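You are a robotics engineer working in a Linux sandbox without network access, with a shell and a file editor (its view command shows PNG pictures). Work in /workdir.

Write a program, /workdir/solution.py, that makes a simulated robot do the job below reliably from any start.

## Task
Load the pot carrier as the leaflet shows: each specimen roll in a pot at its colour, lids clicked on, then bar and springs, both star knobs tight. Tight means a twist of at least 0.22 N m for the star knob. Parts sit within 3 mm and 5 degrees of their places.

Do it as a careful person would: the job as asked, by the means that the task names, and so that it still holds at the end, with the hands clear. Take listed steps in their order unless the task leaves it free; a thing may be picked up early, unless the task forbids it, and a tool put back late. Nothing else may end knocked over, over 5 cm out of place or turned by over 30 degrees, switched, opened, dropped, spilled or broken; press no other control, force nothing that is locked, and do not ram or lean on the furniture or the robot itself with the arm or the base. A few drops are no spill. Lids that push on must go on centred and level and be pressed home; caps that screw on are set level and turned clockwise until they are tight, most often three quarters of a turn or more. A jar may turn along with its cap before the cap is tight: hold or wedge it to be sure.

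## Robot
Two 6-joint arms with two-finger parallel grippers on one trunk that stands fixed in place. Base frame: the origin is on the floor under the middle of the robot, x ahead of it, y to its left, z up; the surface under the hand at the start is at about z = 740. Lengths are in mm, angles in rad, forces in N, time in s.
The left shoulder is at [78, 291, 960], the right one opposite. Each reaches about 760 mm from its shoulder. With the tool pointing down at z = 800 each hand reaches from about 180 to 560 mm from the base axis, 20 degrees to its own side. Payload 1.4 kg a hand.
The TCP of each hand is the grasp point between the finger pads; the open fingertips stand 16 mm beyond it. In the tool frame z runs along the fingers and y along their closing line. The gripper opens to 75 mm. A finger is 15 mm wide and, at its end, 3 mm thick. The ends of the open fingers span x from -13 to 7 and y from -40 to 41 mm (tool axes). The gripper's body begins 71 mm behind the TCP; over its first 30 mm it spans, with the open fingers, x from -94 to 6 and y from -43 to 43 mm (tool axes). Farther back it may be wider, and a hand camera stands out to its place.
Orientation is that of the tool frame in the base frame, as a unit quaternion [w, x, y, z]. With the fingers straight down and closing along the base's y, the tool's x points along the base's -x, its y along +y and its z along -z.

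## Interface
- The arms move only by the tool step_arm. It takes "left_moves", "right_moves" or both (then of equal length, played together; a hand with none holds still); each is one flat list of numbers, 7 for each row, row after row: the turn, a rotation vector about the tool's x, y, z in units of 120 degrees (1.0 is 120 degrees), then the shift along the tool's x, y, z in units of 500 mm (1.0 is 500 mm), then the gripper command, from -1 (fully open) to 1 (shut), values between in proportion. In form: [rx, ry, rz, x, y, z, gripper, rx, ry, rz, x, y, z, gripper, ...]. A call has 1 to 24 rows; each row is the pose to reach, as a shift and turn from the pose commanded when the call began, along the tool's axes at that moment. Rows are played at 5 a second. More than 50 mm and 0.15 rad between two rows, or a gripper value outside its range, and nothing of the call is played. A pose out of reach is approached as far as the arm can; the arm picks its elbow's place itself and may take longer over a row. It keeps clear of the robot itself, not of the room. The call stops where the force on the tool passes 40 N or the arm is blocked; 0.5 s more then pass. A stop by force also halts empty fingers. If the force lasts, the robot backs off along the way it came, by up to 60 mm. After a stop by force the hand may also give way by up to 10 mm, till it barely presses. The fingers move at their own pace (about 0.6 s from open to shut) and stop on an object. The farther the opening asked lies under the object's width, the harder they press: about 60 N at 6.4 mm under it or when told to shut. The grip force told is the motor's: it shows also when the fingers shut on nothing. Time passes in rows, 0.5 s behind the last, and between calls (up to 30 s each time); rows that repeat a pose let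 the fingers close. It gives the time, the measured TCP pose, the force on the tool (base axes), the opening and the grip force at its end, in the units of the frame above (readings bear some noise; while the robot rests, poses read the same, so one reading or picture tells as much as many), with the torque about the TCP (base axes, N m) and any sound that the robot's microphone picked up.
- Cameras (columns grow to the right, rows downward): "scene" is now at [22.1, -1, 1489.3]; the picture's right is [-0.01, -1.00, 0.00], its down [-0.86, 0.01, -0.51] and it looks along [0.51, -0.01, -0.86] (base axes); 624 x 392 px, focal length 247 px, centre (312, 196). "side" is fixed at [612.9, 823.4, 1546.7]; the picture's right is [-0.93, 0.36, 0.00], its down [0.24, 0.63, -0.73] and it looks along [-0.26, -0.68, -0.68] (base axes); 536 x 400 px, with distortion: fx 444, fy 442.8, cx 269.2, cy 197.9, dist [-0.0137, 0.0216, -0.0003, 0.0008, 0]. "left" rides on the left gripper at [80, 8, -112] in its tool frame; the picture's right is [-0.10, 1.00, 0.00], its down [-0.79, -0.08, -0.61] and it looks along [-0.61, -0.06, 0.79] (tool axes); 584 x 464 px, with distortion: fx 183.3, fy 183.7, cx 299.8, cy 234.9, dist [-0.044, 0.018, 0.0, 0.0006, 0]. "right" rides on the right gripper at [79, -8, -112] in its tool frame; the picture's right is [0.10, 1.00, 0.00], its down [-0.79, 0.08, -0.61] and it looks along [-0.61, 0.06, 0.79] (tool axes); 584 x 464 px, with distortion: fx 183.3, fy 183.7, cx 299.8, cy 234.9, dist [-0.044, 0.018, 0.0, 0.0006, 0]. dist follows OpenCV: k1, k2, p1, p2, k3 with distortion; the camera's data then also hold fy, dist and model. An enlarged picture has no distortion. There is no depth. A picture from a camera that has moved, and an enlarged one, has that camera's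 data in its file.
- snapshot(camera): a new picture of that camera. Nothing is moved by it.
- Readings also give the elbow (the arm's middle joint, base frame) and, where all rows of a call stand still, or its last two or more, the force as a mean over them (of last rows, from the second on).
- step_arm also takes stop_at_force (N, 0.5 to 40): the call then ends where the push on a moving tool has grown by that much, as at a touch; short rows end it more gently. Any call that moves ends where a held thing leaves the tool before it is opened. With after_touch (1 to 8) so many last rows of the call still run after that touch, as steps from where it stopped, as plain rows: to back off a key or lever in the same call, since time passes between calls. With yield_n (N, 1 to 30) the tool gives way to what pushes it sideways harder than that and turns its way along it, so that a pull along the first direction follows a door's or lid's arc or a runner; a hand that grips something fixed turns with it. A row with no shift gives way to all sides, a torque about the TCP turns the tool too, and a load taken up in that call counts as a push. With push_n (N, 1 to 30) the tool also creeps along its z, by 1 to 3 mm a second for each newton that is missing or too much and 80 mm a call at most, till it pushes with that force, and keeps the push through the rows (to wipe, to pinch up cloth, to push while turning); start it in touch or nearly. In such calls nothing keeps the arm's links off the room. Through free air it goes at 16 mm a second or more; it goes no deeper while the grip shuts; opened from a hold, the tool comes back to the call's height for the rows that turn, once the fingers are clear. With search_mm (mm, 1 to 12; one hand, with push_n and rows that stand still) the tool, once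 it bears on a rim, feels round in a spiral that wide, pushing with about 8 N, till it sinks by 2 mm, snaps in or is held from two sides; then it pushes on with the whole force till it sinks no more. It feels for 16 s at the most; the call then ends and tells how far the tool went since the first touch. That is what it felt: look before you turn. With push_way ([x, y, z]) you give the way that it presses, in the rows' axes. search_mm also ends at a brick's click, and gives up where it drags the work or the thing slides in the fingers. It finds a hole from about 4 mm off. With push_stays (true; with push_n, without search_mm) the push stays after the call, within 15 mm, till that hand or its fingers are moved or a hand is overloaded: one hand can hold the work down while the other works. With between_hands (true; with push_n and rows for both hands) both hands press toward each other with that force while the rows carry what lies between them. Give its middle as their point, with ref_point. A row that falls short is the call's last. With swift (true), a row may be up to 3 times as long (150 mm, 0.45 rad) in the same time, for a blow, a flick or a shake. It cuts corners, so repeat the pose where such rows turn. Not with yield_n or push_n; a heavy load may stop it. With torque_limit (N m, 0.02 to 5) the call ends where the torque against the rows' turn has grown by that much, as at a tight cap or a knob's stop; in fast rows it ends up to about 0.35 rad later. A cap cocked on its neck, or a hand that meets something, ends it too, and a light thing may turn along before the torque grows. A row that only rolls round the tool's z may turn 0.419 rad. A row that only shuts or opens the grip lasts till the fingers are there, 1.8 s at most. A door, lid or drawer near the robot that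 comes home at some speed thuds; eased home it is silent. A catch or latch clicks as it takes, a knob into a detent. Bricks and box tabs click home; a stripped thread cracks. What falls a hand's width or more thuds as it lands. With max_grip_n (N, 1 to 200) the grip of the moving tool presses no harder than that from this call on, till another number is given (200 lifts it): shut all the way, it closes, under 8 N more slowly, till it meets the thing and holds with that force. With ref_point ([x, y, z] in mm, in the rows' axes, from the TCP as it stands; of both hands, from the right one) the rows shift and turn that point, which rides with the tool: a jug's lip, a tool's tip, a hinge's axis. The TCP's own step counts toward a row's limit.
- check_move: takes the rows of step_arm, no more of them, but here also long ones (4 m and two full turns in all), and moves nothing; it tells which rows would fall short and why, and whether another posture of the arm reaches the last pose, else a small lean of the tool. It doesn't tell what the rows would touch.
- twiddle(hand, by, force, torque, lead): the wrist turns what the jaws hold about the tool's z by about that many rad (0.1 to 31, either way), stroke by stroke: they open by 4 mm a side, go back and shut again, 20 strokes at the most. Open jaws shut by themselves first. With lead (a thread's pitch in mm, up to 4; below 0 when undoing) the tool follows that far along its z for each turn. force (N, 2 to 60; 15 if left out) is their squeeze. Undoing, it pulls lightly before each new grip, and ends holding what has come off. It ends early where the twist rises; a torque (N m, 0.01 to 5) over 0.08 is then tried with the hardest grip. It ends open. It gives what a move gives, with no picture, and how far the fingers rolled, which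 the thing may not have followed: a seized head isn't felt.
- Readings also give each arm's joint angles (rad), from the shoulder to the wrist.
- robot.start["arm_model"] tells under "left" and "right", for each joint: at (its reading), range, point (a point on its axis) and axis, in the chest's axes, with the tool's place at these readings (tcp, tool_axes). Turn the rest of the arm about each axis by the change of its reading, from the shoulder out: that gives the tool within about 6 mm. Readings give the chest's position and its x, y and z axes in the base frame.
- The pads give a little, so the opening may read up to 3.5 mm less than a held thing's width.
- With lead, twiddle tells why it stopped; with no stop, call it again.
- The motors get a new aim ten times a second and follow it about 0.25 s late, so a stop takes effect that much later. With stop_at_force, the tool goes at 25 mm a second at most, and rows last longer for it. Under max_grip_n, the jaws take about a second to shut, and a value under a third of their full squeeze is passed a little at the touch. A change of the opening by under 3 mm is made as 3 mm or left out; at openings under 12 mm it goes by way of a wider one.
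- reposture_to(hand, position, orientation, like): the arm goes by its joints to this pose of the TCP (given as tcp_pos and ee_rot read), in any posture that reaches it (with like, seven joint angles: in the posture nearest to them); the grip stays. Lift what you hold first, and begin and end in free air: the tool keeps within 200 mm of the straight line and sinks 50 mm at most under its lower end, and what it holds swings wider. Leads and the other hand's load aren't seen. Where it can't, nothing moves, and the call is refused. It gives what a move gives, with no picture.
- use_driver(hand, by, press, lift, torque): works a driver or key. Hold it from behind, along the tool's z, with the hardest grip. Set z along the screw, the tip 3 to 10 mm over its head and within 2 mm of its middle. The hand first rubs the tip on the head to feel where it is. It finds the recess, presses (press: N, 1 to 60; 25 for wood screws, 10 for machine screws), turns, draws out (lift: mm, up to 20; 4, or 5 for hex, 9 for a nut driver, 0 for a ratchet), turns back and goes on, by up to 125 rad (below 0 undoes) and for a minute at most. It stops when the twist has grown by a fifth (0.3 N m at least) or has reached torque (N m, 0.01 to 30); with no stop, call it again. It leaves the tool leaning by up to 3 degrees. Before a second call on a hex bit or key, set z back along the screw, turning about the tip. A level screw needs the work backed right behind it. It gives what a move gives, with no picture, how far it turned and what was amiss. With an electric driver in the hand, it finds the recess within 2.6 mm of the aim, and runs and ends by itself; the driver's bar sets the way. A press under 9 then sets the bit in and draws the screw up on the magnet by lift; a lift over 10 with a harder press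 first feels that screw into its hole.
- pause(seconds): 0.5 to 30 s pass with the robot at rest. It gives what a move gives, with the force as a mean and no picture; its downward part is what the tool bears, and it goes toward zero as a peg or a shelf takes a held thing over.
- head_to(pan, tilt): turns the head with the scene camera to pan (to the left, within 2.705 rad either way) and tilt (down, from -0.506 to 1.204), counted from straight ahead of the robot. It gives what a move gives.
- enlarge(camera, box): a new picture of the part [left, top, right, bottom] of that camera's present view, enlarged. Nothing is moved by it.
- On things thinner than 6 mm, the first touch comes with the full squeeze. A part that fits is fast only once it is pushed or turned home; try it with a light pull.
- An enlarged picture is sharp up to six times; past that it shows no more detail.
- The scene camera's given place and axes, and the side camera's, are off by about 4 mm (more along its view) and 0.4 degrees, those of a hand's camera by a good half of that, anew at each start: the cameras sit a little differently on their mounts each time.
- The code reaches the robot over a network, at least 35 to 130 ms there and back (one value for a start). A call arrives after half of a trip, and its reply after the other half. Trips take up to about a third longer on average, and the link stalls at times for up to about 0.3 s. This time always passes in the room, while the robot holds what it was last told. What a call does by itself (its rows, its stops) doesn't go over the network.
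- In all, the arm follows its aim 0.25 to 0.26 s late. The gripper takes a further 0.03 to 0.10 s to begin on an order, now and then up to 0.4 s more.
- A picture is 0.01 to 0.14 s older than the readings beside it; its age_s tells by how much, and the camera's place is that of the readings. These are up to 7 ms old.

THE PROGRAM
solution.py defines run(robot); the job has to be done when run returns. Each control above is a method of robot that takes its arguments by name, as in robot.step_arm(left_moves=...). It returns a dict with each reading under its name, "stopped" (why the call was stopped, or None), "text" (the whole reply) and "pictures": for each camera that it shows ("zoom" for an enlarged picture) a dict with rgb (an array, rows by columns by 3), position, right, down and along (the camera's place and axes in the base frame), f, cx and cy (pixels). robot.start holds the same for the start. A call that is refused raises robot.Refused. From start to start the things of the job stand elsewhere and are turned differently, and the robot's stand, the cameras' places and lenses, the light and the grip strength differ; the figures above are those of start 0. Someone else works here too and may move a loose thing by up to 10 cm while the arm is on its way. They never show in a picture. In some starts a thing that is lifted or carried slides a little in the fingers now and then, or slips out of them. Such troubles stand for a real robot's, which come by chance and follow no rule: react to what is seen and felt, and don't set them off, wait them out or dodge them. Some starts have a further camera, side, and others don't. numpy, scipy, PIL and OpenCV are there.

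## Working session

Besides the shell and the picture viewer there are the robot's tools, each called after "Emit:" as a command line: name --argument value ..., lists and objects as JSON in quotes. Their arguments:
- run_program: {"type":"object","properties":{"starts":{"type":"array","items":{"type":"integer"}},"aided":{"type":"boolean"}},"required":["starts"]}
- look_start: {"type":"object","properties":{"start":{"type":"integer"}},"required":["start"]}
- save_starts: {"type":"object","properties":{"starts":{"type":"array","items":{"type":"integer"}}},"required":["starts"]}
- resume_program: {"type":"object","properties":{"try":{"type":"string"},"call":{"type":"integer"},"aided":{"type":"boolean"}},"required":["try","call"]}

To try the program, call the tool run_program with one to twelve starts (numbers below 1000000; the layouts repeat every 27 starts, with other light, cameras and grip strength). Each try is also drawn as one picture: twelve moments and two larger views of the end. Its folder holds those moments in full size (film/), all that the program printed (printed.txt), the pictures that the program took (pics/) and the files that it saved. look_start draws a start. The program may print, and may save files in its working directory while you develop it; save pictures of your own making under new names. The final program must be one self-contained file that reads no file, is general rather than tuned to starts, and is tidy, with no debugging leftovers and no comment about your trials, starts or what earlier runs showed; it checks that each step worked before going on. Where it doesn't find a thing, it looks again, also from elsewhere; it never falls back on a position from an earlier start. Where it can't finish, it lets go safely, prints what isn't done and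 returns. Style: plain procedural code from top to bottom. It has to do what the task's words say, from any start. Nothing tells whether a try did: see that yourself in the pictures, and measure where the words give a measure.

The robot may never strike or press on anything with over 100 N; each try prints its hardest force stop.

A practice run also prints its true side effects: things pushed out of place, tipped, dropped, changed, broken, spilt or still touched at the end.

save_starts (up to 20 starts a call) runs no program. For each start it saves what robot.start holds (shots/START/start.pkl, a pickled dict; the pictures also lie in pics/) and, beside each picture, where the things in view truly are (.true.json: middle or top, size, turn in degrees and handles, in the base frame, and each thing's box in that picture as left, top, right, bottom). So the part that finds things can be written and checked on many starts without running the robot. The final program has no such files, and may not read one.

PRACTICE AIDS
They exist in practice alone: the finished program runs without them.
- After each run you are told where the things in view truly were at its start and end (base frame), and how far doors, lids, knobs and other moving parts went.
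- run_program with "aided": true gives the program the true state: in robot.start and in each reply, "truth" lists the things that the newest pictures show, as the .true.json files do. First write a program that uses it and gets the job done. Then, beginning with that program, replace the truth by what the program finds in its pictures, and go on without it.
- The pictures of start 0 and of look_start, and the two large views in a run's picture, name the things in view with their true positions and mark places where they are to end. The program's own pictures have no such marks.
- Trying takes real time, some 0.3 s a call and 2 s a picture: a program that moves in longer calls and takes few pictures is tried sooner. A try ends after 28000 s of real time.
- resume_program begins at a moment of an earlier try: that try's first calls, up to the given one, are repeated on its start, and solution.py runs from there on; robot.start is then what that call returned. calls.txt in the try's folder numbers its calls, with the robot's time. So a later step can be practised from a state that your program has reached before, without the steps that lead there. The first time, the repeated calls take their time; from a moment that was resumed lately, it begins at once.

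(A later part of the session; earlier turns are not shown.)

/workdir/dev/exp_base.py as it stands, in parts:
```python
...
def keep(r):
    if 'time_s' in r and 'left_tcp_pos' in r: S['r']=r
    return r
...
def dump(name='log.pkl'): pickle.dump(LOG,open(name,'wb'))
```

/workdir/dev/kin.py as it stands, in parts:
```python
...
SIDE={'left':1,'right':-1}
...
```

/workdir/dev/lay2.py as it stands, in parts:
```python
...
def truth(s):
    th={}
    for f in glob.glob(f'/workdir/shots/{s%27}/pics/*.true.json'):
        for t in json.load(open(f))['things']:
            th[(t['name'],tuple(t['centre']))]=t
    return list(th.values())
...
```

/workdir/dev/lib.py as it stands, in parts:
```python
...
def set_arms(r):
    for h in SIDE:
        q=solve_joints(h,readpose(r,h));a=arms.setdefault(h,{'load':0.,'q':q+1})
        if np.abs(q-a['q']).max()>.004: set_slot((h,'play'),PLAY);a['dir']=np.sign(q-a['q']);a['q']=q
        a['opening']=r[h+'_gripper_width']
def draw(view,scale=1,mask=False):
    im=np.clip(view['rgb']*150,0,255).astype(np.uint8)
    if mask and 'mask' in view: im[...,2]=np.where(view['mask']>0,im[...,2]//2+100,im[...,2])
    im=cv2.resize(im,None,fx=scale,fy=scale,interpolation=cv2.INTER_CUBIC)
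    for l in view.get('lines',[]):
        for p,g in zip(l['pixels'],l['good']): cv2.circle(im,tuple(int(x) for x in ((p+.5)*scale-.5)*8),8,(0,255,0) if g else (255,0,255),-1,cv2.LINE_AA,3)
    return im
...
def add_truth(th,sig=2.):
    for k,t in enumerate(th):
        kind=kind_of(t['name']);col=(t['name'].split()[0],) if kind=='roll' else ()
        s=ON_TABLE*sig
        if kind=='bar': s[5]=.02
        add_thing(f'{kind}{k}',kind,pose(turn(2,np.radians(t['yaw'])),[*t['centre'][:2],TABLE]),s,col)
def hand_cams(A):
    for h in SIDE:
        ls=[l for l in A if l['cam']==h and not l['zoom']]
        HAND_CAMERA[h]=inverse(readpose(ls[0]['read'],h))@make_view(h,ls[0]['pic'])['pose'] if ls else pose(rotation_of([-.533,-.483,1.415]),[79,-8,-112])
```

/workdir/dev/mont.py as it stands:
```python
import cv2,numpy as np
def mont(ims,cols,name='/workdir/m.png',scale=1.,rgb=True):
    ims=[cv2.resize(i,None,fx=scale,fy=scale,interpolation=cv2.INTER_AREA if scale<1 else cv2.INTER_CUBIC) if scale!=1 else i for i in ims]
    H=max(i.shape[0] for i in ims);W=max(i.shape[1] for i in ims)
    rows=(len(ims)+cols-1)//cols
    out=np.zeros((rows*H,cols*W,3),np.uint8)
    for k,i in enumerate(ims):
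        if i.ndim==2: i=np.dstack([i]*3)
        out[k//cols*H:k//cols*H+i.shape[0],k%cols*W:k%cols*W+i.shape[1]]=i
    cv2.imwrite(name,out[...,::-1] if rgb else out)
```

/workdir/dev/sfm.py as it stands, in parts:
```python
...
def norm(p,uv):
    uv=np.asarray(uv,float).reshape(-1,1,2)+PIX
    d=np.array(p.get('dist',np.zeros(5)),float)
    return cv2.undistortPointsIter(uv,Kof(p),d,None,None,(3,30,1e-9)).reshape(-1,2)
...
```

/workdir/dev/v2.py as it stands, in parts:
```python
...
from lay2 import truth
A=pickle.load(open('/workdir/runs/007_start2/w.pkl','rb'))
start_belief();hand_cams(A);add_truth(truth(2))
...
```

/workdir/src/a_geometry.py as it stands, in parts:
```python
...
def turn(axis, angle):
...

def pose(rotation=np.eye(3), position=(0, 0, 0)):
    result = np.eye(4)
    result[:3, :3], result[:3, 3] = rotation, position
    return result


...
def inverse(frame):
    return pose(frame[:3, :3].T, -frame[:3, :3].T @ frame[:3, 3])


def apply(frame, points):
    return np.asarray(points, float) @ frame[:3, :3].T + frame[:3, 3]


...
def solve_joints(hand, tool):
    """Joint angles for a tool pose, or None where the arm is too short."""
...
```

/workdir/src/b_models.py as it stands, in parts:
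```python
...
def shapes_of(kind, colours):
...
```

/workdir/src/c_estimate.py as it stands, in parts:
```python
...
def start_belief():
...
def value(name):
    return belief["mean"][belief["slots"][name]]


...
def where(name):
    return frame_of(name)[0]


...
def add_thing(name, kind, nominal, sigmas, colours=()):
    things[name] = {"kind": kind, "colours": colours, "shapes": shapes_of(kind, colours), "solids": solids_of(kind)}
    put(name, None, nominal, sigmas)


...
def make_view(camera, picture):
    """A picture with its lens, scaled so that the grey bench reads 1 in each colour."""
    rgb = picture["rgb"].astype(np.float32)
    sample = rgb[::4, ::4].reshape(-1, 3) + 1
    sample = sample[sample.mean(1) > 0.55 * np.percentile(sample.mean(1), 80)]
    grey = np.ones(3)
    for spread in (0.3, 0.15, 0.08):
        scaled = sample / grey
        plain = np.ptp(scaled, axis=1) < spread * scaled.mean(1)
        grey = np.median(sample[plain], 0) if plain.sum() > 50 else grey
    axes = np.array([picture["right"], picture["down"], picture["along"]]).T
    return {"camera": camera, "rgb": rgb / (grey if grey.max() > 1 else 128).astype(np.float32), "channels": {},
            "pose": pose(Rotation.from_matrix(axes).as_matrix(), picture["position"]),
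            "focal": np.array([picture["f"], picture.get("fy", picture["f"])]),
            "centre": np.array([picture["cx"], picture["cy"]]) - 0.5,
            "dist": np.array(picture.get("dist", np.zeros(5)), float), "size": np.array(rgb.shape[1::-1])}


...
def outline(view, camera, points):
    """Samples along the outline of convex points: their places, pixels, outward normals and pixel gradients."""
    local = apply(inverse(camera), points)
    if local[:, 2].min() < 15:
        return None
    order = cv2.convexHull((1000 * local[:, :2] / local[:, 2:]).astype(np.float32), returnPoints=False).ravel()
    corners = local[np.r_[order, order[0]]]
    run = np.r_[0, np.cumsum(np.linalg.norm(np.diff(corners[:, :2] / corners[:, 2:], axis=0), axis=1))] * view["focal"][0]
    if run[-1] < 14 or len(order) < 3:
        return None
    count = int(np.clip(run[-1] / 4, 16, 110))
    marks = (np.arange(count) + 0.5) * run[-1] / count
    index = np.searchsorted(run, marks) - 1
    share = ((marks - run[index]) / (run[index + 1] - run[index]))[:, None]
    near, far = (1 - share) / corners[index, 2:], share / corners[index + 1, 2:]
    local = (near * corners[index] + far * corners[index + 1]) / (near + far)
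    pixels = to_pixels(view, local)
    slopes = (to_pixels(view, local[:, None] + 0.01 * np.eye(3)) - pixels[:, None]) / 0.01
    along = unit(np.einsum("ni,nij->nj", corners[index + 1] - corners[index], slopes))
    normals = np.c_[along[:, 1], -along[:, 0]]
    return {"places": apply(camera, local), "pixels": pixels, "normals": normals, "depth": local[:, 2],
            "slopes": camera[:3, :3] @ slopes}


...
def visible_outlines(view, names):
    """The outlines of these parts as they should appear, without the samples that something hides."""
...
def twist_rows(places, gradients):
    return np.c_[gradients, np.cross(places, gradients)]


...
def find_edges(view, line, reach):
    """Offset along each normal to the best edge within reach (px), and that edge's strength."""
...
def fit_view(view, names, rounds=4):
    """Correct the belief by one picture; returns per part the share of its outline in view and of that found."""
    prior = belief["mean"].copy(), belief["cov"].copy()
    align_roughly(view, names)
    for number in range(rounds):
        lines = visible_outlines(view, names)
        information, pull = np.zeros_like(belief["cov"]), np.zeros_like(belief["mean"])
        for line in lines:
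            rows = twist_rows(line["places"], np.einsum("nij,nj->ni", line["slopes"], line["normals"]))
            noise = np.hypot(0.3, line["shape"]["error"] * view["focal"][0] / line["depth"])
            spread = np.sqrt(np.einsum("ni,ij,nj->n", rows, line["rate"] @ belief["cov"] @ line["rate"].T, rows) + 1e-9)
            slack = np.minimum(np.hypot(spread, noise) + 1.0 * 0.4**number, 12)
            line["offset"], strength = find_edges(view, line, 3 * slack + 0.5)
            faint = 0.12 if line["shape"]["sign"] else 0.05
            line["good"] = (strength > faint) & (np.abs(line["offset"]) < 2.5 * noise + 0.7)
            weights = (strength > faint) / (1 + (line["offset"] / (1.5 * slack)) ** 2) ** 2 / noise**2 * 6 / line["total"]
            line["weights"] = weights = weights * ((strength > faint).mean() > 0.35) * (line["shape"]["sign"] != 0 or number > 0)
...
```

View /workdir/m.png

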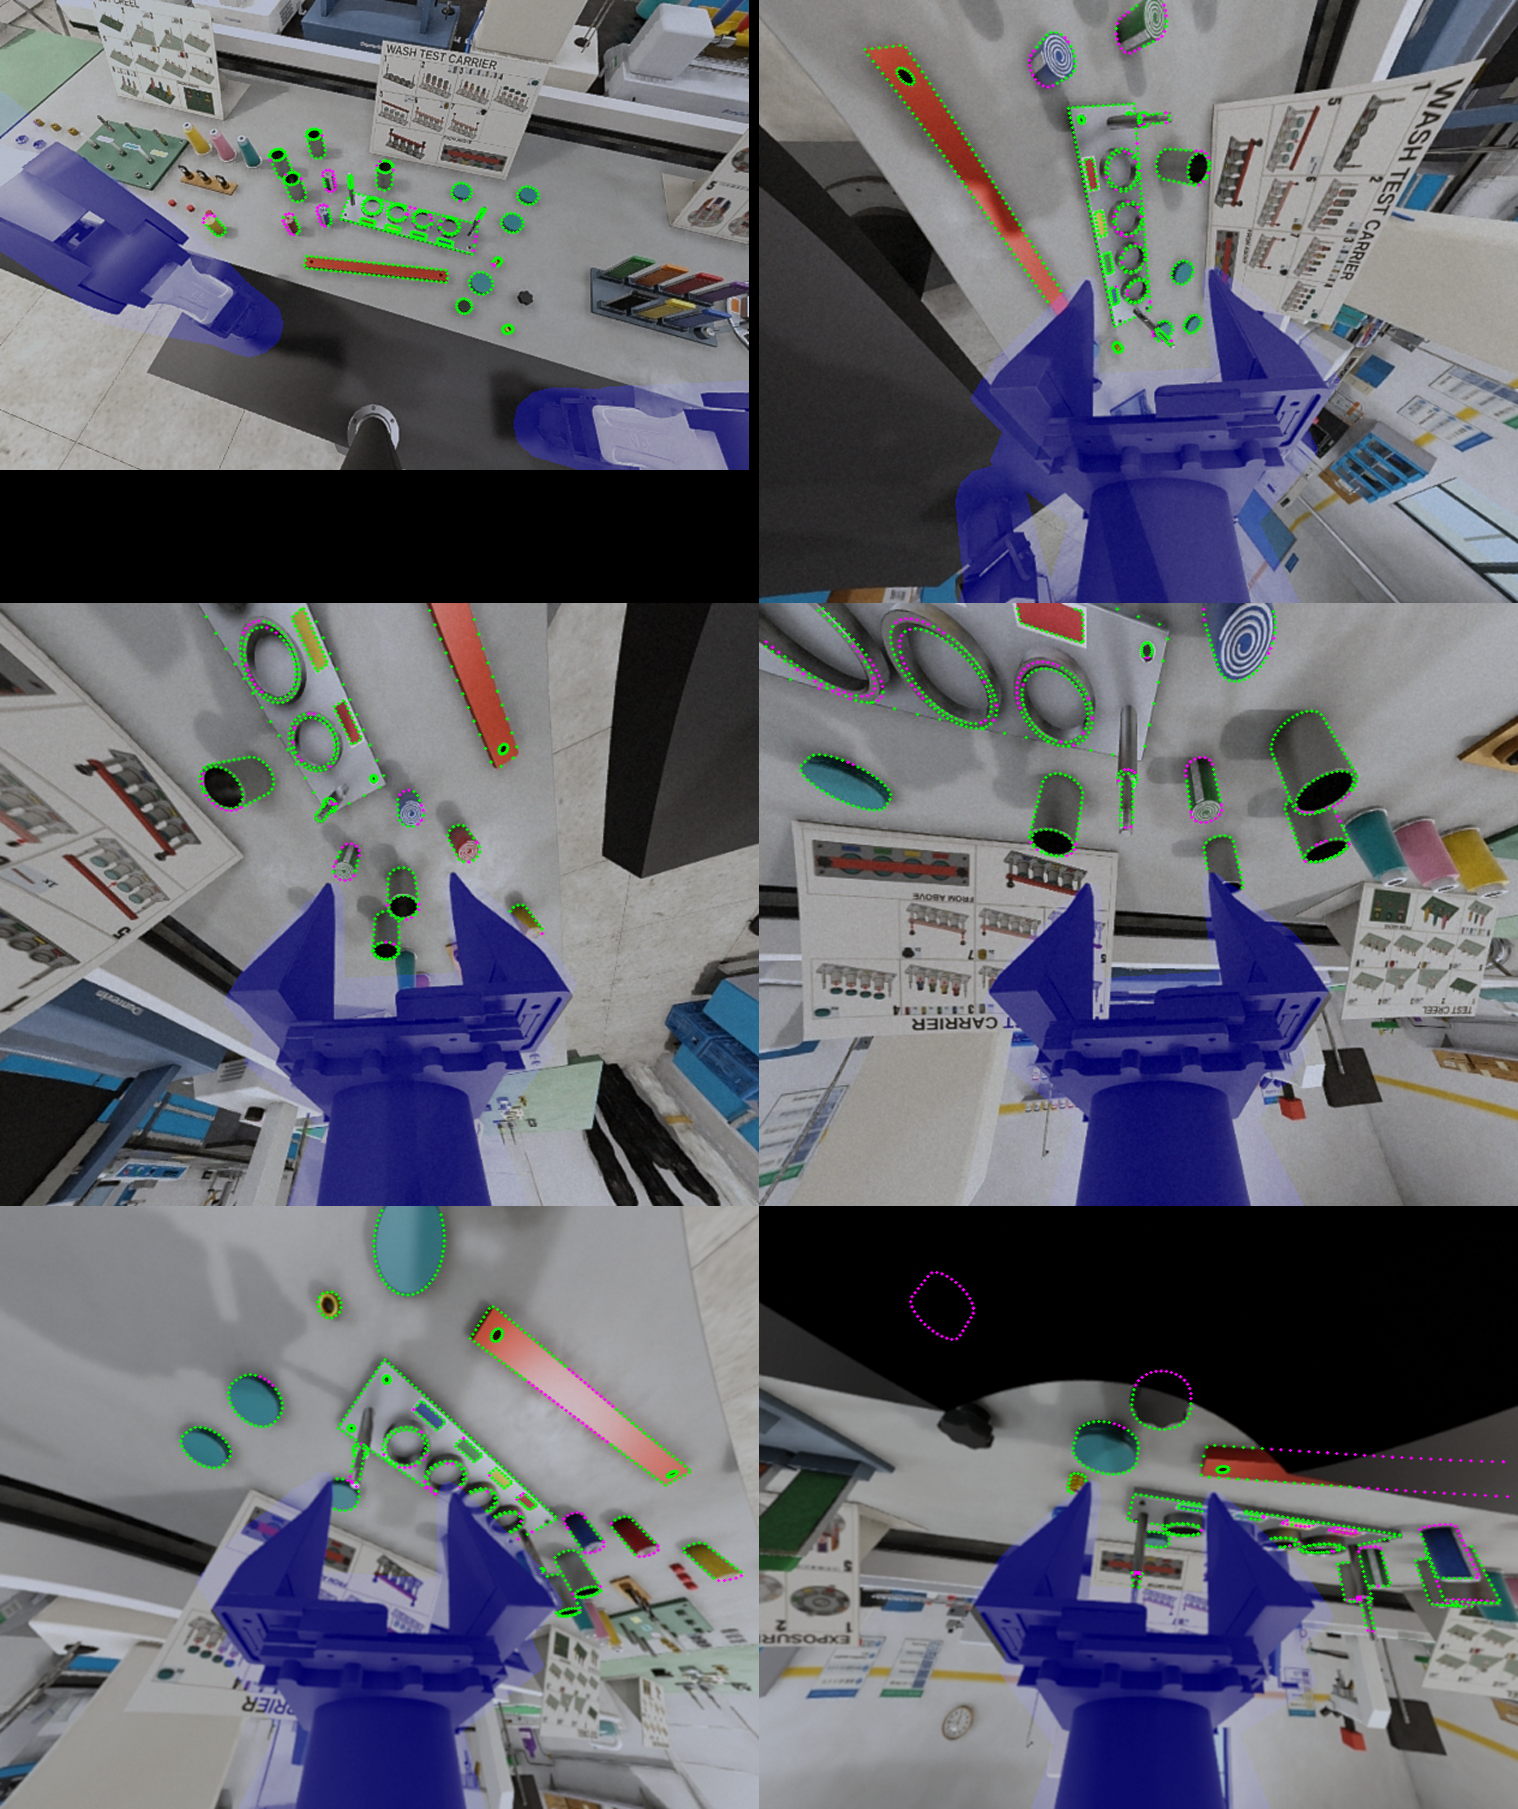

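```bash
cd /workdir/dev && python - <<'E'
import re
s=open('/workdir/dev/lib.py').read()
s+='''
def set_pic(l):
    set_arms(l['read'])
    v=make_view(l['cam'],l['pic'])
    if l['cam'] in SIDE: arms[l['cam']]['q']=solve_joints(l['cam'],v['pose']@inverse(HAND_CAMERA[l['cam']]))
    return v
'''
open('/workdir/dev/lib.py','w').write(s)
E
cat > geo2.py <<'E'
from lib import *
from lay2 import truth
import lib
A=pickle.load(open('/workdir/runs/007_start2/w.pkl','rb'))
print({k:A[25]['read'][k] for k in ('left_tcp_pos','left_ee_rot','left_joint angles')},A[25]['pic']['position'],A[25]['pic']['right'],A[25]['pic'].keys())
start_belief();hand_cams(A);add_truth(truth(2),.5)
add_thing('carrier','carrier',pose(turn(2,-1.576),[447,47,TABLE]),[3,3,0,0,0,.01],COLOURS)
prior=belief['cov'].copy();N=len(prior)
U=[i for i,l in enumerate(A) if l['cam']!='side' and l['tag'] not in('grip','fing') and i not in(40,113,114,115,116,117,118)]
V={};PL={};key={}
for i in U:
    l=A[i];v=V[i]=set_pic(l);fit_view(v,list(things))
    if not l['zoom']: k=i
    key[i]=k
    if l['cam'] in SIDE: PL[k]=value((l['cam'],'play')).copy()
    v['channels']={}
GK=[k for k in G];G0=dict(G)
pk={k:N+6*j for j,k in enumerate(PL)};M=N+6*len(PL);MT=M+len(GK)+4
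off=np.zeros(4)
def reshape():
    for t in things.values(): t['shapes']=shapes_of(t['kind'],t['colours'])
for it in range(7):
    reshape()
    D={}
    for n,t in things.items():
        D[n]=[np.zeros((len(s['points']),3,len(GK))) for s in t['shapes']]
        for j,k in enumerate(GK):
            G[k]+=.01
            for d,s,s2 in zip(D[n],t['shapes'],shapes_of(t['kind'],t['colours'])): d[:,:,j]=(s2['points']-s['points'])/.01
            G[k]-=.01
    H=np.zeros((MT,MT));b=np.zeros(MT);st={}
    for i in U:
        l=A[i];set_pic(l);v=V[i];h=l['cam']
        if h in SIDE: value((h,'play'))[:]=PL[key[i]]
        c0=v['centre'].copy();v['centre']=c0+(off[:2] if not l['zoom'] else off[2:])
        v['lines']=visible_outlines(v,list(things))
        for line in v['lines']:
            n=line['thing'];F=where(n);si=[s is line['shape'] for s in things[n]['shapes']].index(True)
            gr=np.einsum('nij,nj->ni',line['slopes'],line['normals'])
            J=np.zeros((len(gr),MT));J[:,:N]=twist_rows(line['places'],gr)@line['rate']
            if h in SIDE:
                sl=belief['slots'][h,'play'];J[:,pk[key[i]]:pk[key[i]]+6]=J[:,sl];J[:,sl]=0
            P=apply(F,line['shape']['points']);d=np.linalg.norm(line['places'][:,None]-P,axis=2);near=d.argmin(1)
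            J[:,M:M+len(GK)]=np.einsum('ni,nij->nj',gr@F[:3,:3],D[n][si][near])
            J[:,MT-4+2*l['zoom']:MT-2+2*l['zoom']]=line['normals']
            pm=v['focal'][0]/line['depth'];noise=np.hypot(.3,min(line['shape']['error'],.4)*pm)
            slack=np.hypot(noise,pm*(.8,.6,.4,.3,.2,.1,.1)[it])
            o,s=find_edges(v,line,3*slack+.5);ok=s>(.12 if line['shape']['sign'] else .05)
            line['good']=ok&(abs(o)<2.5*noise)
            w=ok/(1+(o/(1.5*slack))**2)**2/noise**2*6/line['total']
            H+=J.T*w@J;b+=J.T@(w*o)
            if pm.mean()>2.5: st.setdefault(line['shape']['name'],[]).append(np.c_[o/pm,ok])
        v['centre']=c0;v['channels']={}
    x=np.r_[belief['mean'],np.ravel(list(PL.values())),[G[k]-G0[k] for k in GK],off]
    sg=np.r_[np.sqrt(np.diag(prior))+1e-7,np.tile(PLAY,len(PL)),[3.]*len(GK),[1]*4]
    C=np.linalg.inv(H*sg*sg[:,None]+np.eye(MT))*sg*sg[:,None];dx=C@(b-x/sg**2);x+=dx
    belief['mean']=x[:N].copy()
    for k in PL: PL[k]=x[pk[k]:pk[k]+6].copy()
    for j,k in enumerate(GK): G[k]=G0[k]+x[M+j]
    off=x[-4:]
    print(it,np.abs(dx[M:]).max(),off)
print(' '.join(f'{k}={G[k]:.2f}({np.sqrt(C[M+j,M+j]):.2f})' for j,k in enumerate(GK)))
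for k,e in st.items():
    e=np.vstack(e);o=e[e[:,1]>0,0];print(k,len(e),e[:,1].mean().round(2),np.percentile(o,[10,25,50,75,90]))
for h in SIDE: print(h,np.degrees(value((h,'offset'))),np.degrees(value((h,'flex'))+FLEX),value((h,'mount'))*[1,1,1,57,57,57],np.degrees(np.std([p for k,p in PL.items() if A[k]['cam']==h],0)))
print({n:value(n)[:2] for n in things})
mont([draw(V[i]) for i in (72,75,90,95,99,126,106,122,123,101,62,131)],3)
pickle.dump((belief,things,PL,key,G),open('geo2.pkl','wb'))
E
time python geo2.py
```

```text
{'left_tcp_pos': [330.0, 128.7, 1021.8], 'left_ee_rot': [0.211, 0.674, 0.678, 0.205], 'left_joint angles': [0.881, -0.093, 0.0, 1.885, 0.935, 2.014, -0.778]} [ 273.2  207.9 1117.2] [ 0.82 -0.09  0.56] dict_keys(['position', 'right', 'down', 'along', 'f', 'cx', 'cy', 'fy', 'dist', 'model', 'age_s', 'rgb'])
0 1.831052738786891 [ 0.03  0.   -0.05  0.02]
1 0.581173531314775 [ 0.04  0.03 -0.07  0.04]
2 0.34153556518901684 [ 0.05  0.05 -0.04  0.04]
3 0.3719144167218107 [ 0.05  0.06 -0.04  0.05]
4 0.22235095255404946 [ 0.04  0.06 -0.02  0.05]
5 0.21259545397867258 [ 0.04  0.05 -0.01  0.04]
6 0.2692460558184826 [0.03 0.05 0.   0.03]
pitch=72.10(0.03) ly=-43.39(0.04) lz=11.02(0.16) lw=19.65(0.03) lh=6.71(0.02) sx=172.12(0.07) sy0=-42.38(0.06) sy1=26.82(0.08) sz=12.89(0.17) sr=4.30(0.02) ro=28.71(0.03) rzo=26.87(0.17) ri=24.95(0.03) rzi=26.22(0.17) px=165.73(0.07) pr=3.94(0.03) ptop=135.66(0.39) pcham=2.32(0.40) psh=92.13(0.20) psr=6.32(0.06) mouth=19.90(0.02) mz=77.81(0.18) potr=22.75(0.03) pot0=-0.48(0.21) pot1=78.87(0.20) lidr=26.74(0.03) lid0=0.11(0.19) lid1=13.32(0.20) lidr2=25.27(0.44) lid2=14.73(0.37) rollr=15.04(0.05) roll1=61.73(0.25) spr=8.32(0.05) sp0=0.91(0.26) sp1=17.09(0.25) kr=16.58(0.15) k0=13.51(0.50) k1=22.45(0.39) hubr=9.00(3.00) bl=181.93(0.14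) bw=13.91(0.04) bh=12.38(0.17) hx=165.07(0.07) hr=4.84(0.02) plx=184.42(0.13) ply0=-54.78(0.21) ply1=36.67(0.15) plz=9.49(0.27)
roll 696 0.83 [-0.44 -0.17  0.02  0.31  0.47]
mouth 917 0.92 [-0.2  -0.02  0.08  0.21  0.47]
pot 1104 0.9 [-0.5  -0.21  0.07  0.24  0.41]
screw 352 0.98 [-0.37 -0.17  0.05  0.3   0.6 ]
ringo 1405 0.86 [-0.59 -0.18  0.24  0.53  0.82]
ringi 1403 0.89 [-0.77 -0.44 -0.14  0.21  0.65]
post 1009 0.67 [-0.64 -0.41  0.13  0.48  0.7 ]
shoulder 494 0.81 [-1.06 -0.8  -0.34  0.33  0.85]
plate 308 0.98 [-0.36 -0.08  0.11  0.3   0.58]
label 926 0.94 [0.03 0.11 0.2  0.3  0.36]
bar 128 0.95 [-0.11 -0.06  0.1   0.27  0.36]
hole 76 1.0 [0.08 0.12 0.22 0.34 0.42]
lid 674 0.96 [-0.08  0.04  0.16  0.29  0.37]
spring 305 1.0 [-0.26 -0.08  0.1   0.31  0.53]
knob 110 0.79 [-1.18 -0.65  0.12  0.73  1.01]
left [ 0.5  -0.55 -0.29  0.11 -0.45  0.94] [ 0.    0.04  0.07  0.38  0.58 -0.  ] [ 0.51 -1.89 -1.64 -0.12 -0.29 -0.25] [0.09 0.03 0.04 0.06 0.12 0.07]
right [-0.11 -0.29 -0.34  0.7  -0.86 -0.85] [0.   0.04 0.06 0.3  0.82 0.  ] [-2.88 -6.08 -0.12  0.21  0.18  0.22] [0.12 0.03 0.02 0.03 0.14 0.05]
{'pot0': array([-0.39, -0.22]), 'roll1': array([0.2, 0.3]), 'pot2': array([0.5 , 0.09]), 'roll3': array([-0.13,  0.01]), 'pot4': array([-0.13,  0.26]), 'roll5': array([-0.19, -0.14]), 'pot6': array([0.16, 0.09]), 'roll7': array([0.5 , 0.17]), 'bar8': array([-0.22, -0.44]), 'spring9': array([ 0.05, -0.39]), 'spring10': array([ 0.04, -0.32]), 'lid11': array([ 0.57, -0.22]), 'lid12': array([-0.22, -0.22]), 'lid13': array([-0.18,  0.28]), 'lid14': array([-0.47, -0.05]), 'knob15': array([ 0.31, -0.05]), 'carrier': array([-2.82,  4.37])}
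real	0m49.094s
user	1m28.964s
sys	0m7.942s
```

View /workdir/m.png

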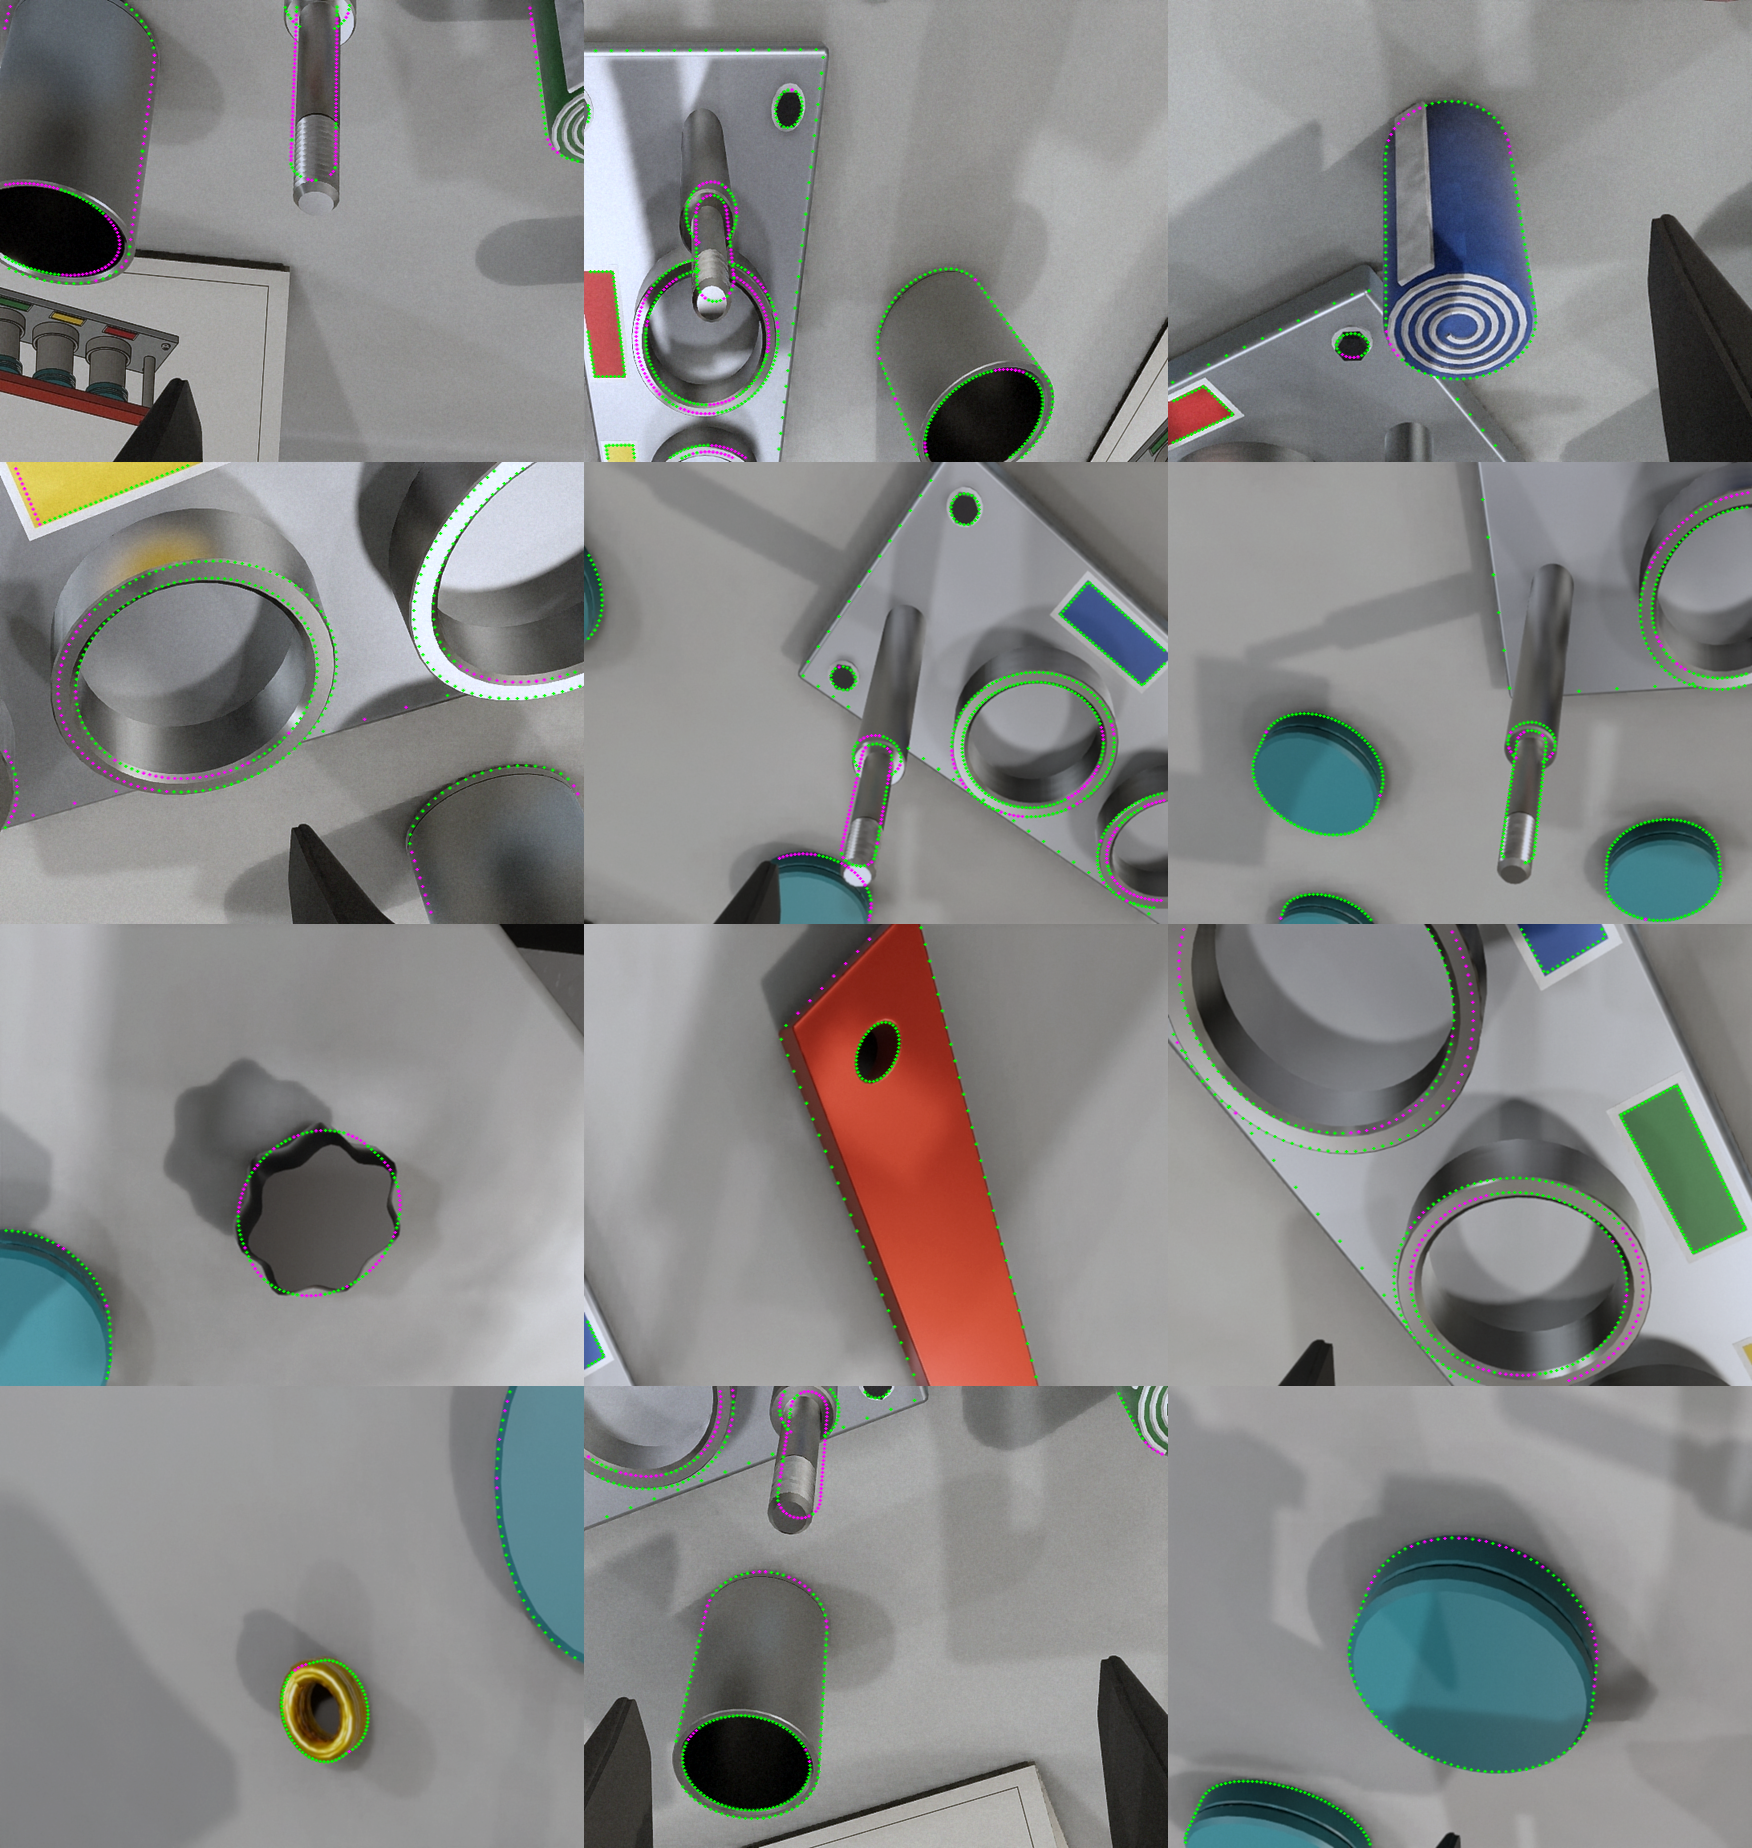

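```bash
cd /workdir/dev && python - <<'E'
s=open('geo2.py').read()
s=s.replace("start_belief();hand","G.update(pitch=72,ly=-43.4,lz=12.2,lw=20,lh=7,sy0=-42.4,sy1=26.8,sz=14.2,sr=4.3,ro=29,rzo=28,ri=25,rzi=28,px=165,hx=165,ptop=142.5,pcham=1.2,psh=94,psr=6.5,mouth=20,mz=79.2,pot0=.5,pot1=79.5,plz=11.5,lid0=.3,lid1=14.8)\nstart_belief();hand")
s=s.replace("[447,47,TABLE]","[451,50,TABLE]")
s=s.replace("MT=M+len(GK)+4","NM=['label','screw','ringo','ringi','post','shoulder','plate','mouth','pot','lid','roll','spring','knob','bar','hole'];MT=M+len(GK)+len(NM)")
s=s.replace("off=np.zeros(4)","off=np.zeros(len(NM))")
s=s.replace("c0=v['centre'].copy();v['centre']=c0+(off[:2] if not l['zoom'] else off[2:])","")
s=s.replace("v['centre']=c0;","")
s=s.replace("J[:,MT-4+2*l['zoom']:MT-2+2*l['zoom']]=line['normals']","bi=NM.index(line['shape']['name']);J[:,M+len(GK)+bi]=1;line['pixels']=line['pixels']+off[bi]*line['normals']")
s=s.replace("[3.]*len(GK),[1]*4]","[dict(bh=.05,lid2=.05,pot1=.2,bl=.05,bw=.05,potr=.05,lidr=.05).get(k,3.) for k in GK],[.5]*len(NM)]").replace("off=x[-4:]","off=x[-len(NM):]")
s=s.replace("print({k:A[25]","0 and print({k:A[25]")
s=s.replace("for it in range(7)","for it in range(9)").replace("(.8,.6,.4,.3,.2,.1,.1)","(.5,.4,.3,.2,.2,.1,.1,.05,.05)")
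s=s.replace("print(it,np.abs(dx[M:]).max(),off)","it==8 and print(it,np.abs(dx[M:]).max(),dict(zip(NM,off.round(2).tolist())))")
s=s.replace("print({n:value(n)[:2] for n in things})","")
open('geo2.py','w').write(s)
E
export OMP_NUM_THREADS=1 OPENBLAS_NUM_THREADS=1; time python geo2.py
```

```text
8 0.2890488710486479 {'label': -0.51, 'screw': 0.07, 'ringo': 0.23, 'ringi': -0.65, 'post': 0.0, 'shoulder': 0.04, 'plate': -0.15, 'mouth': -0.54, 'pot': -0.23, 'lid': -0.66, 'roll': -0.88, 'spring': -0.63, 'knob': -0.21, 'bar': -0.56, 'hole': -0.26}
pitch=72.02(0.03) ly=-42.12(0.03) lz=12.13(0.08) lw=20.01(0.03) lh=7.01(0.02) sx=172.01(0.07) sy0=-41.11(0.05) sy1=28.05(0.07) sz=14.06(0.10) sr=4.27(0.04) ro=28.74(0.04) rzo=29.51(0.09) ri=25.34(0.04) rzi=29.72(0.09) px=165.07(0.07) pr=3.87(0.04) ptop=143.13(0.26) pcham=0.33(0.30) psh=97.59(0.12) psr=6.59(0.07) mouth=20.23(0.03) mz=78.68(0.10) potr=22.95(0.03) pot0=0.15(0.16) pot1=79.64(0.11) lidr=27.01(0.03) lid0=0.76(0.12) lid1=14.59(0.13) lidr2=25.82(0.14) lid2=16.01(0.05) rollr=15.48(0.07) roll1=62.75(0.20) spr=8.63(0.05) sp0=1.65(0.23) sp1=18.43(0.19) kr=16.86(0.16) k0=14.25(0.51) k1=23.64(0.40) hubr=9.00(3.00) bl=181.99(0.05) bw=13.96(0.04) bh=13.91(0.05) hx=164.92(0.07) hr=5.01(0.04) plx=184.61(0.14) ply0=-54.85(0.15) ply1=37.56(0.17) plz=11.59(0.22)
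roll 700 0.81 [-0.81 -0.55 -0.28  0.    0.21]
mouth 923 0.95 [-0.31 -0.16 -0.03  0.1   0.36]
pot 1105 0.91 [-0.55 -0.2   0.    0.14  0.39]
screw 360 0.96 [-0.37 -0.18  0.08  0.3   0.62]
ringo 1403 0.98 [-0.28 -0.14  0.02  0.27  0.4 ]
ringi 1410 0.91 [-0.27 -0.18 -0.09 -0.01  0.07]
post 888 0.88 [-0.4  -0.1   0.05  0.24  0.36]
shoulder 517 0.95 [-0.59 -0.29  0.09  0.37  0.65]
plate 396 0.87 [-0.47 -0.25  0.01  0.25  0.51]
label 932 1.0 [-0.07 -0.03  0.02  0.09  0.15]
bar 127 0.94 [-0.22 -0.17 -0.07  0.01  0.18]
hole 78 1.0 [-0.07  0.02  0.1   0.21  0.25]
lid 675 0.96 [-0.18 -0.1   0.01  0.1   0.18]
spring 326 0.99 [-0.46 -0.24 -0.04  0.14  0.33]
knob 110 0.74 [-1.14 -0.69 -0.02  0.61  0.85]
left [ 0.52 -0.5  -0.23  0.07 -0.5   0.91] [ 0.    0.04  0.07  0.34  0.51 -0.  ] [ 0.2  -0.72 -2.37 -0.08 -0.25 -0.21] [0.11 0.03 0.05 0.06 0.14 0.08]
right [-0.15 -0.47 -0.24  0.82 -0.84 -0.81] [0.   0.05 0.04 0.29 0.79 0.  ] [-2.32 -5.04 -0.48  0.25  0.15  0.18] [0.12 0.06 0.02 0.02 0.15 0.08]
real	0m59.945s
user	0m50.285s
sys	0m9.586s
```

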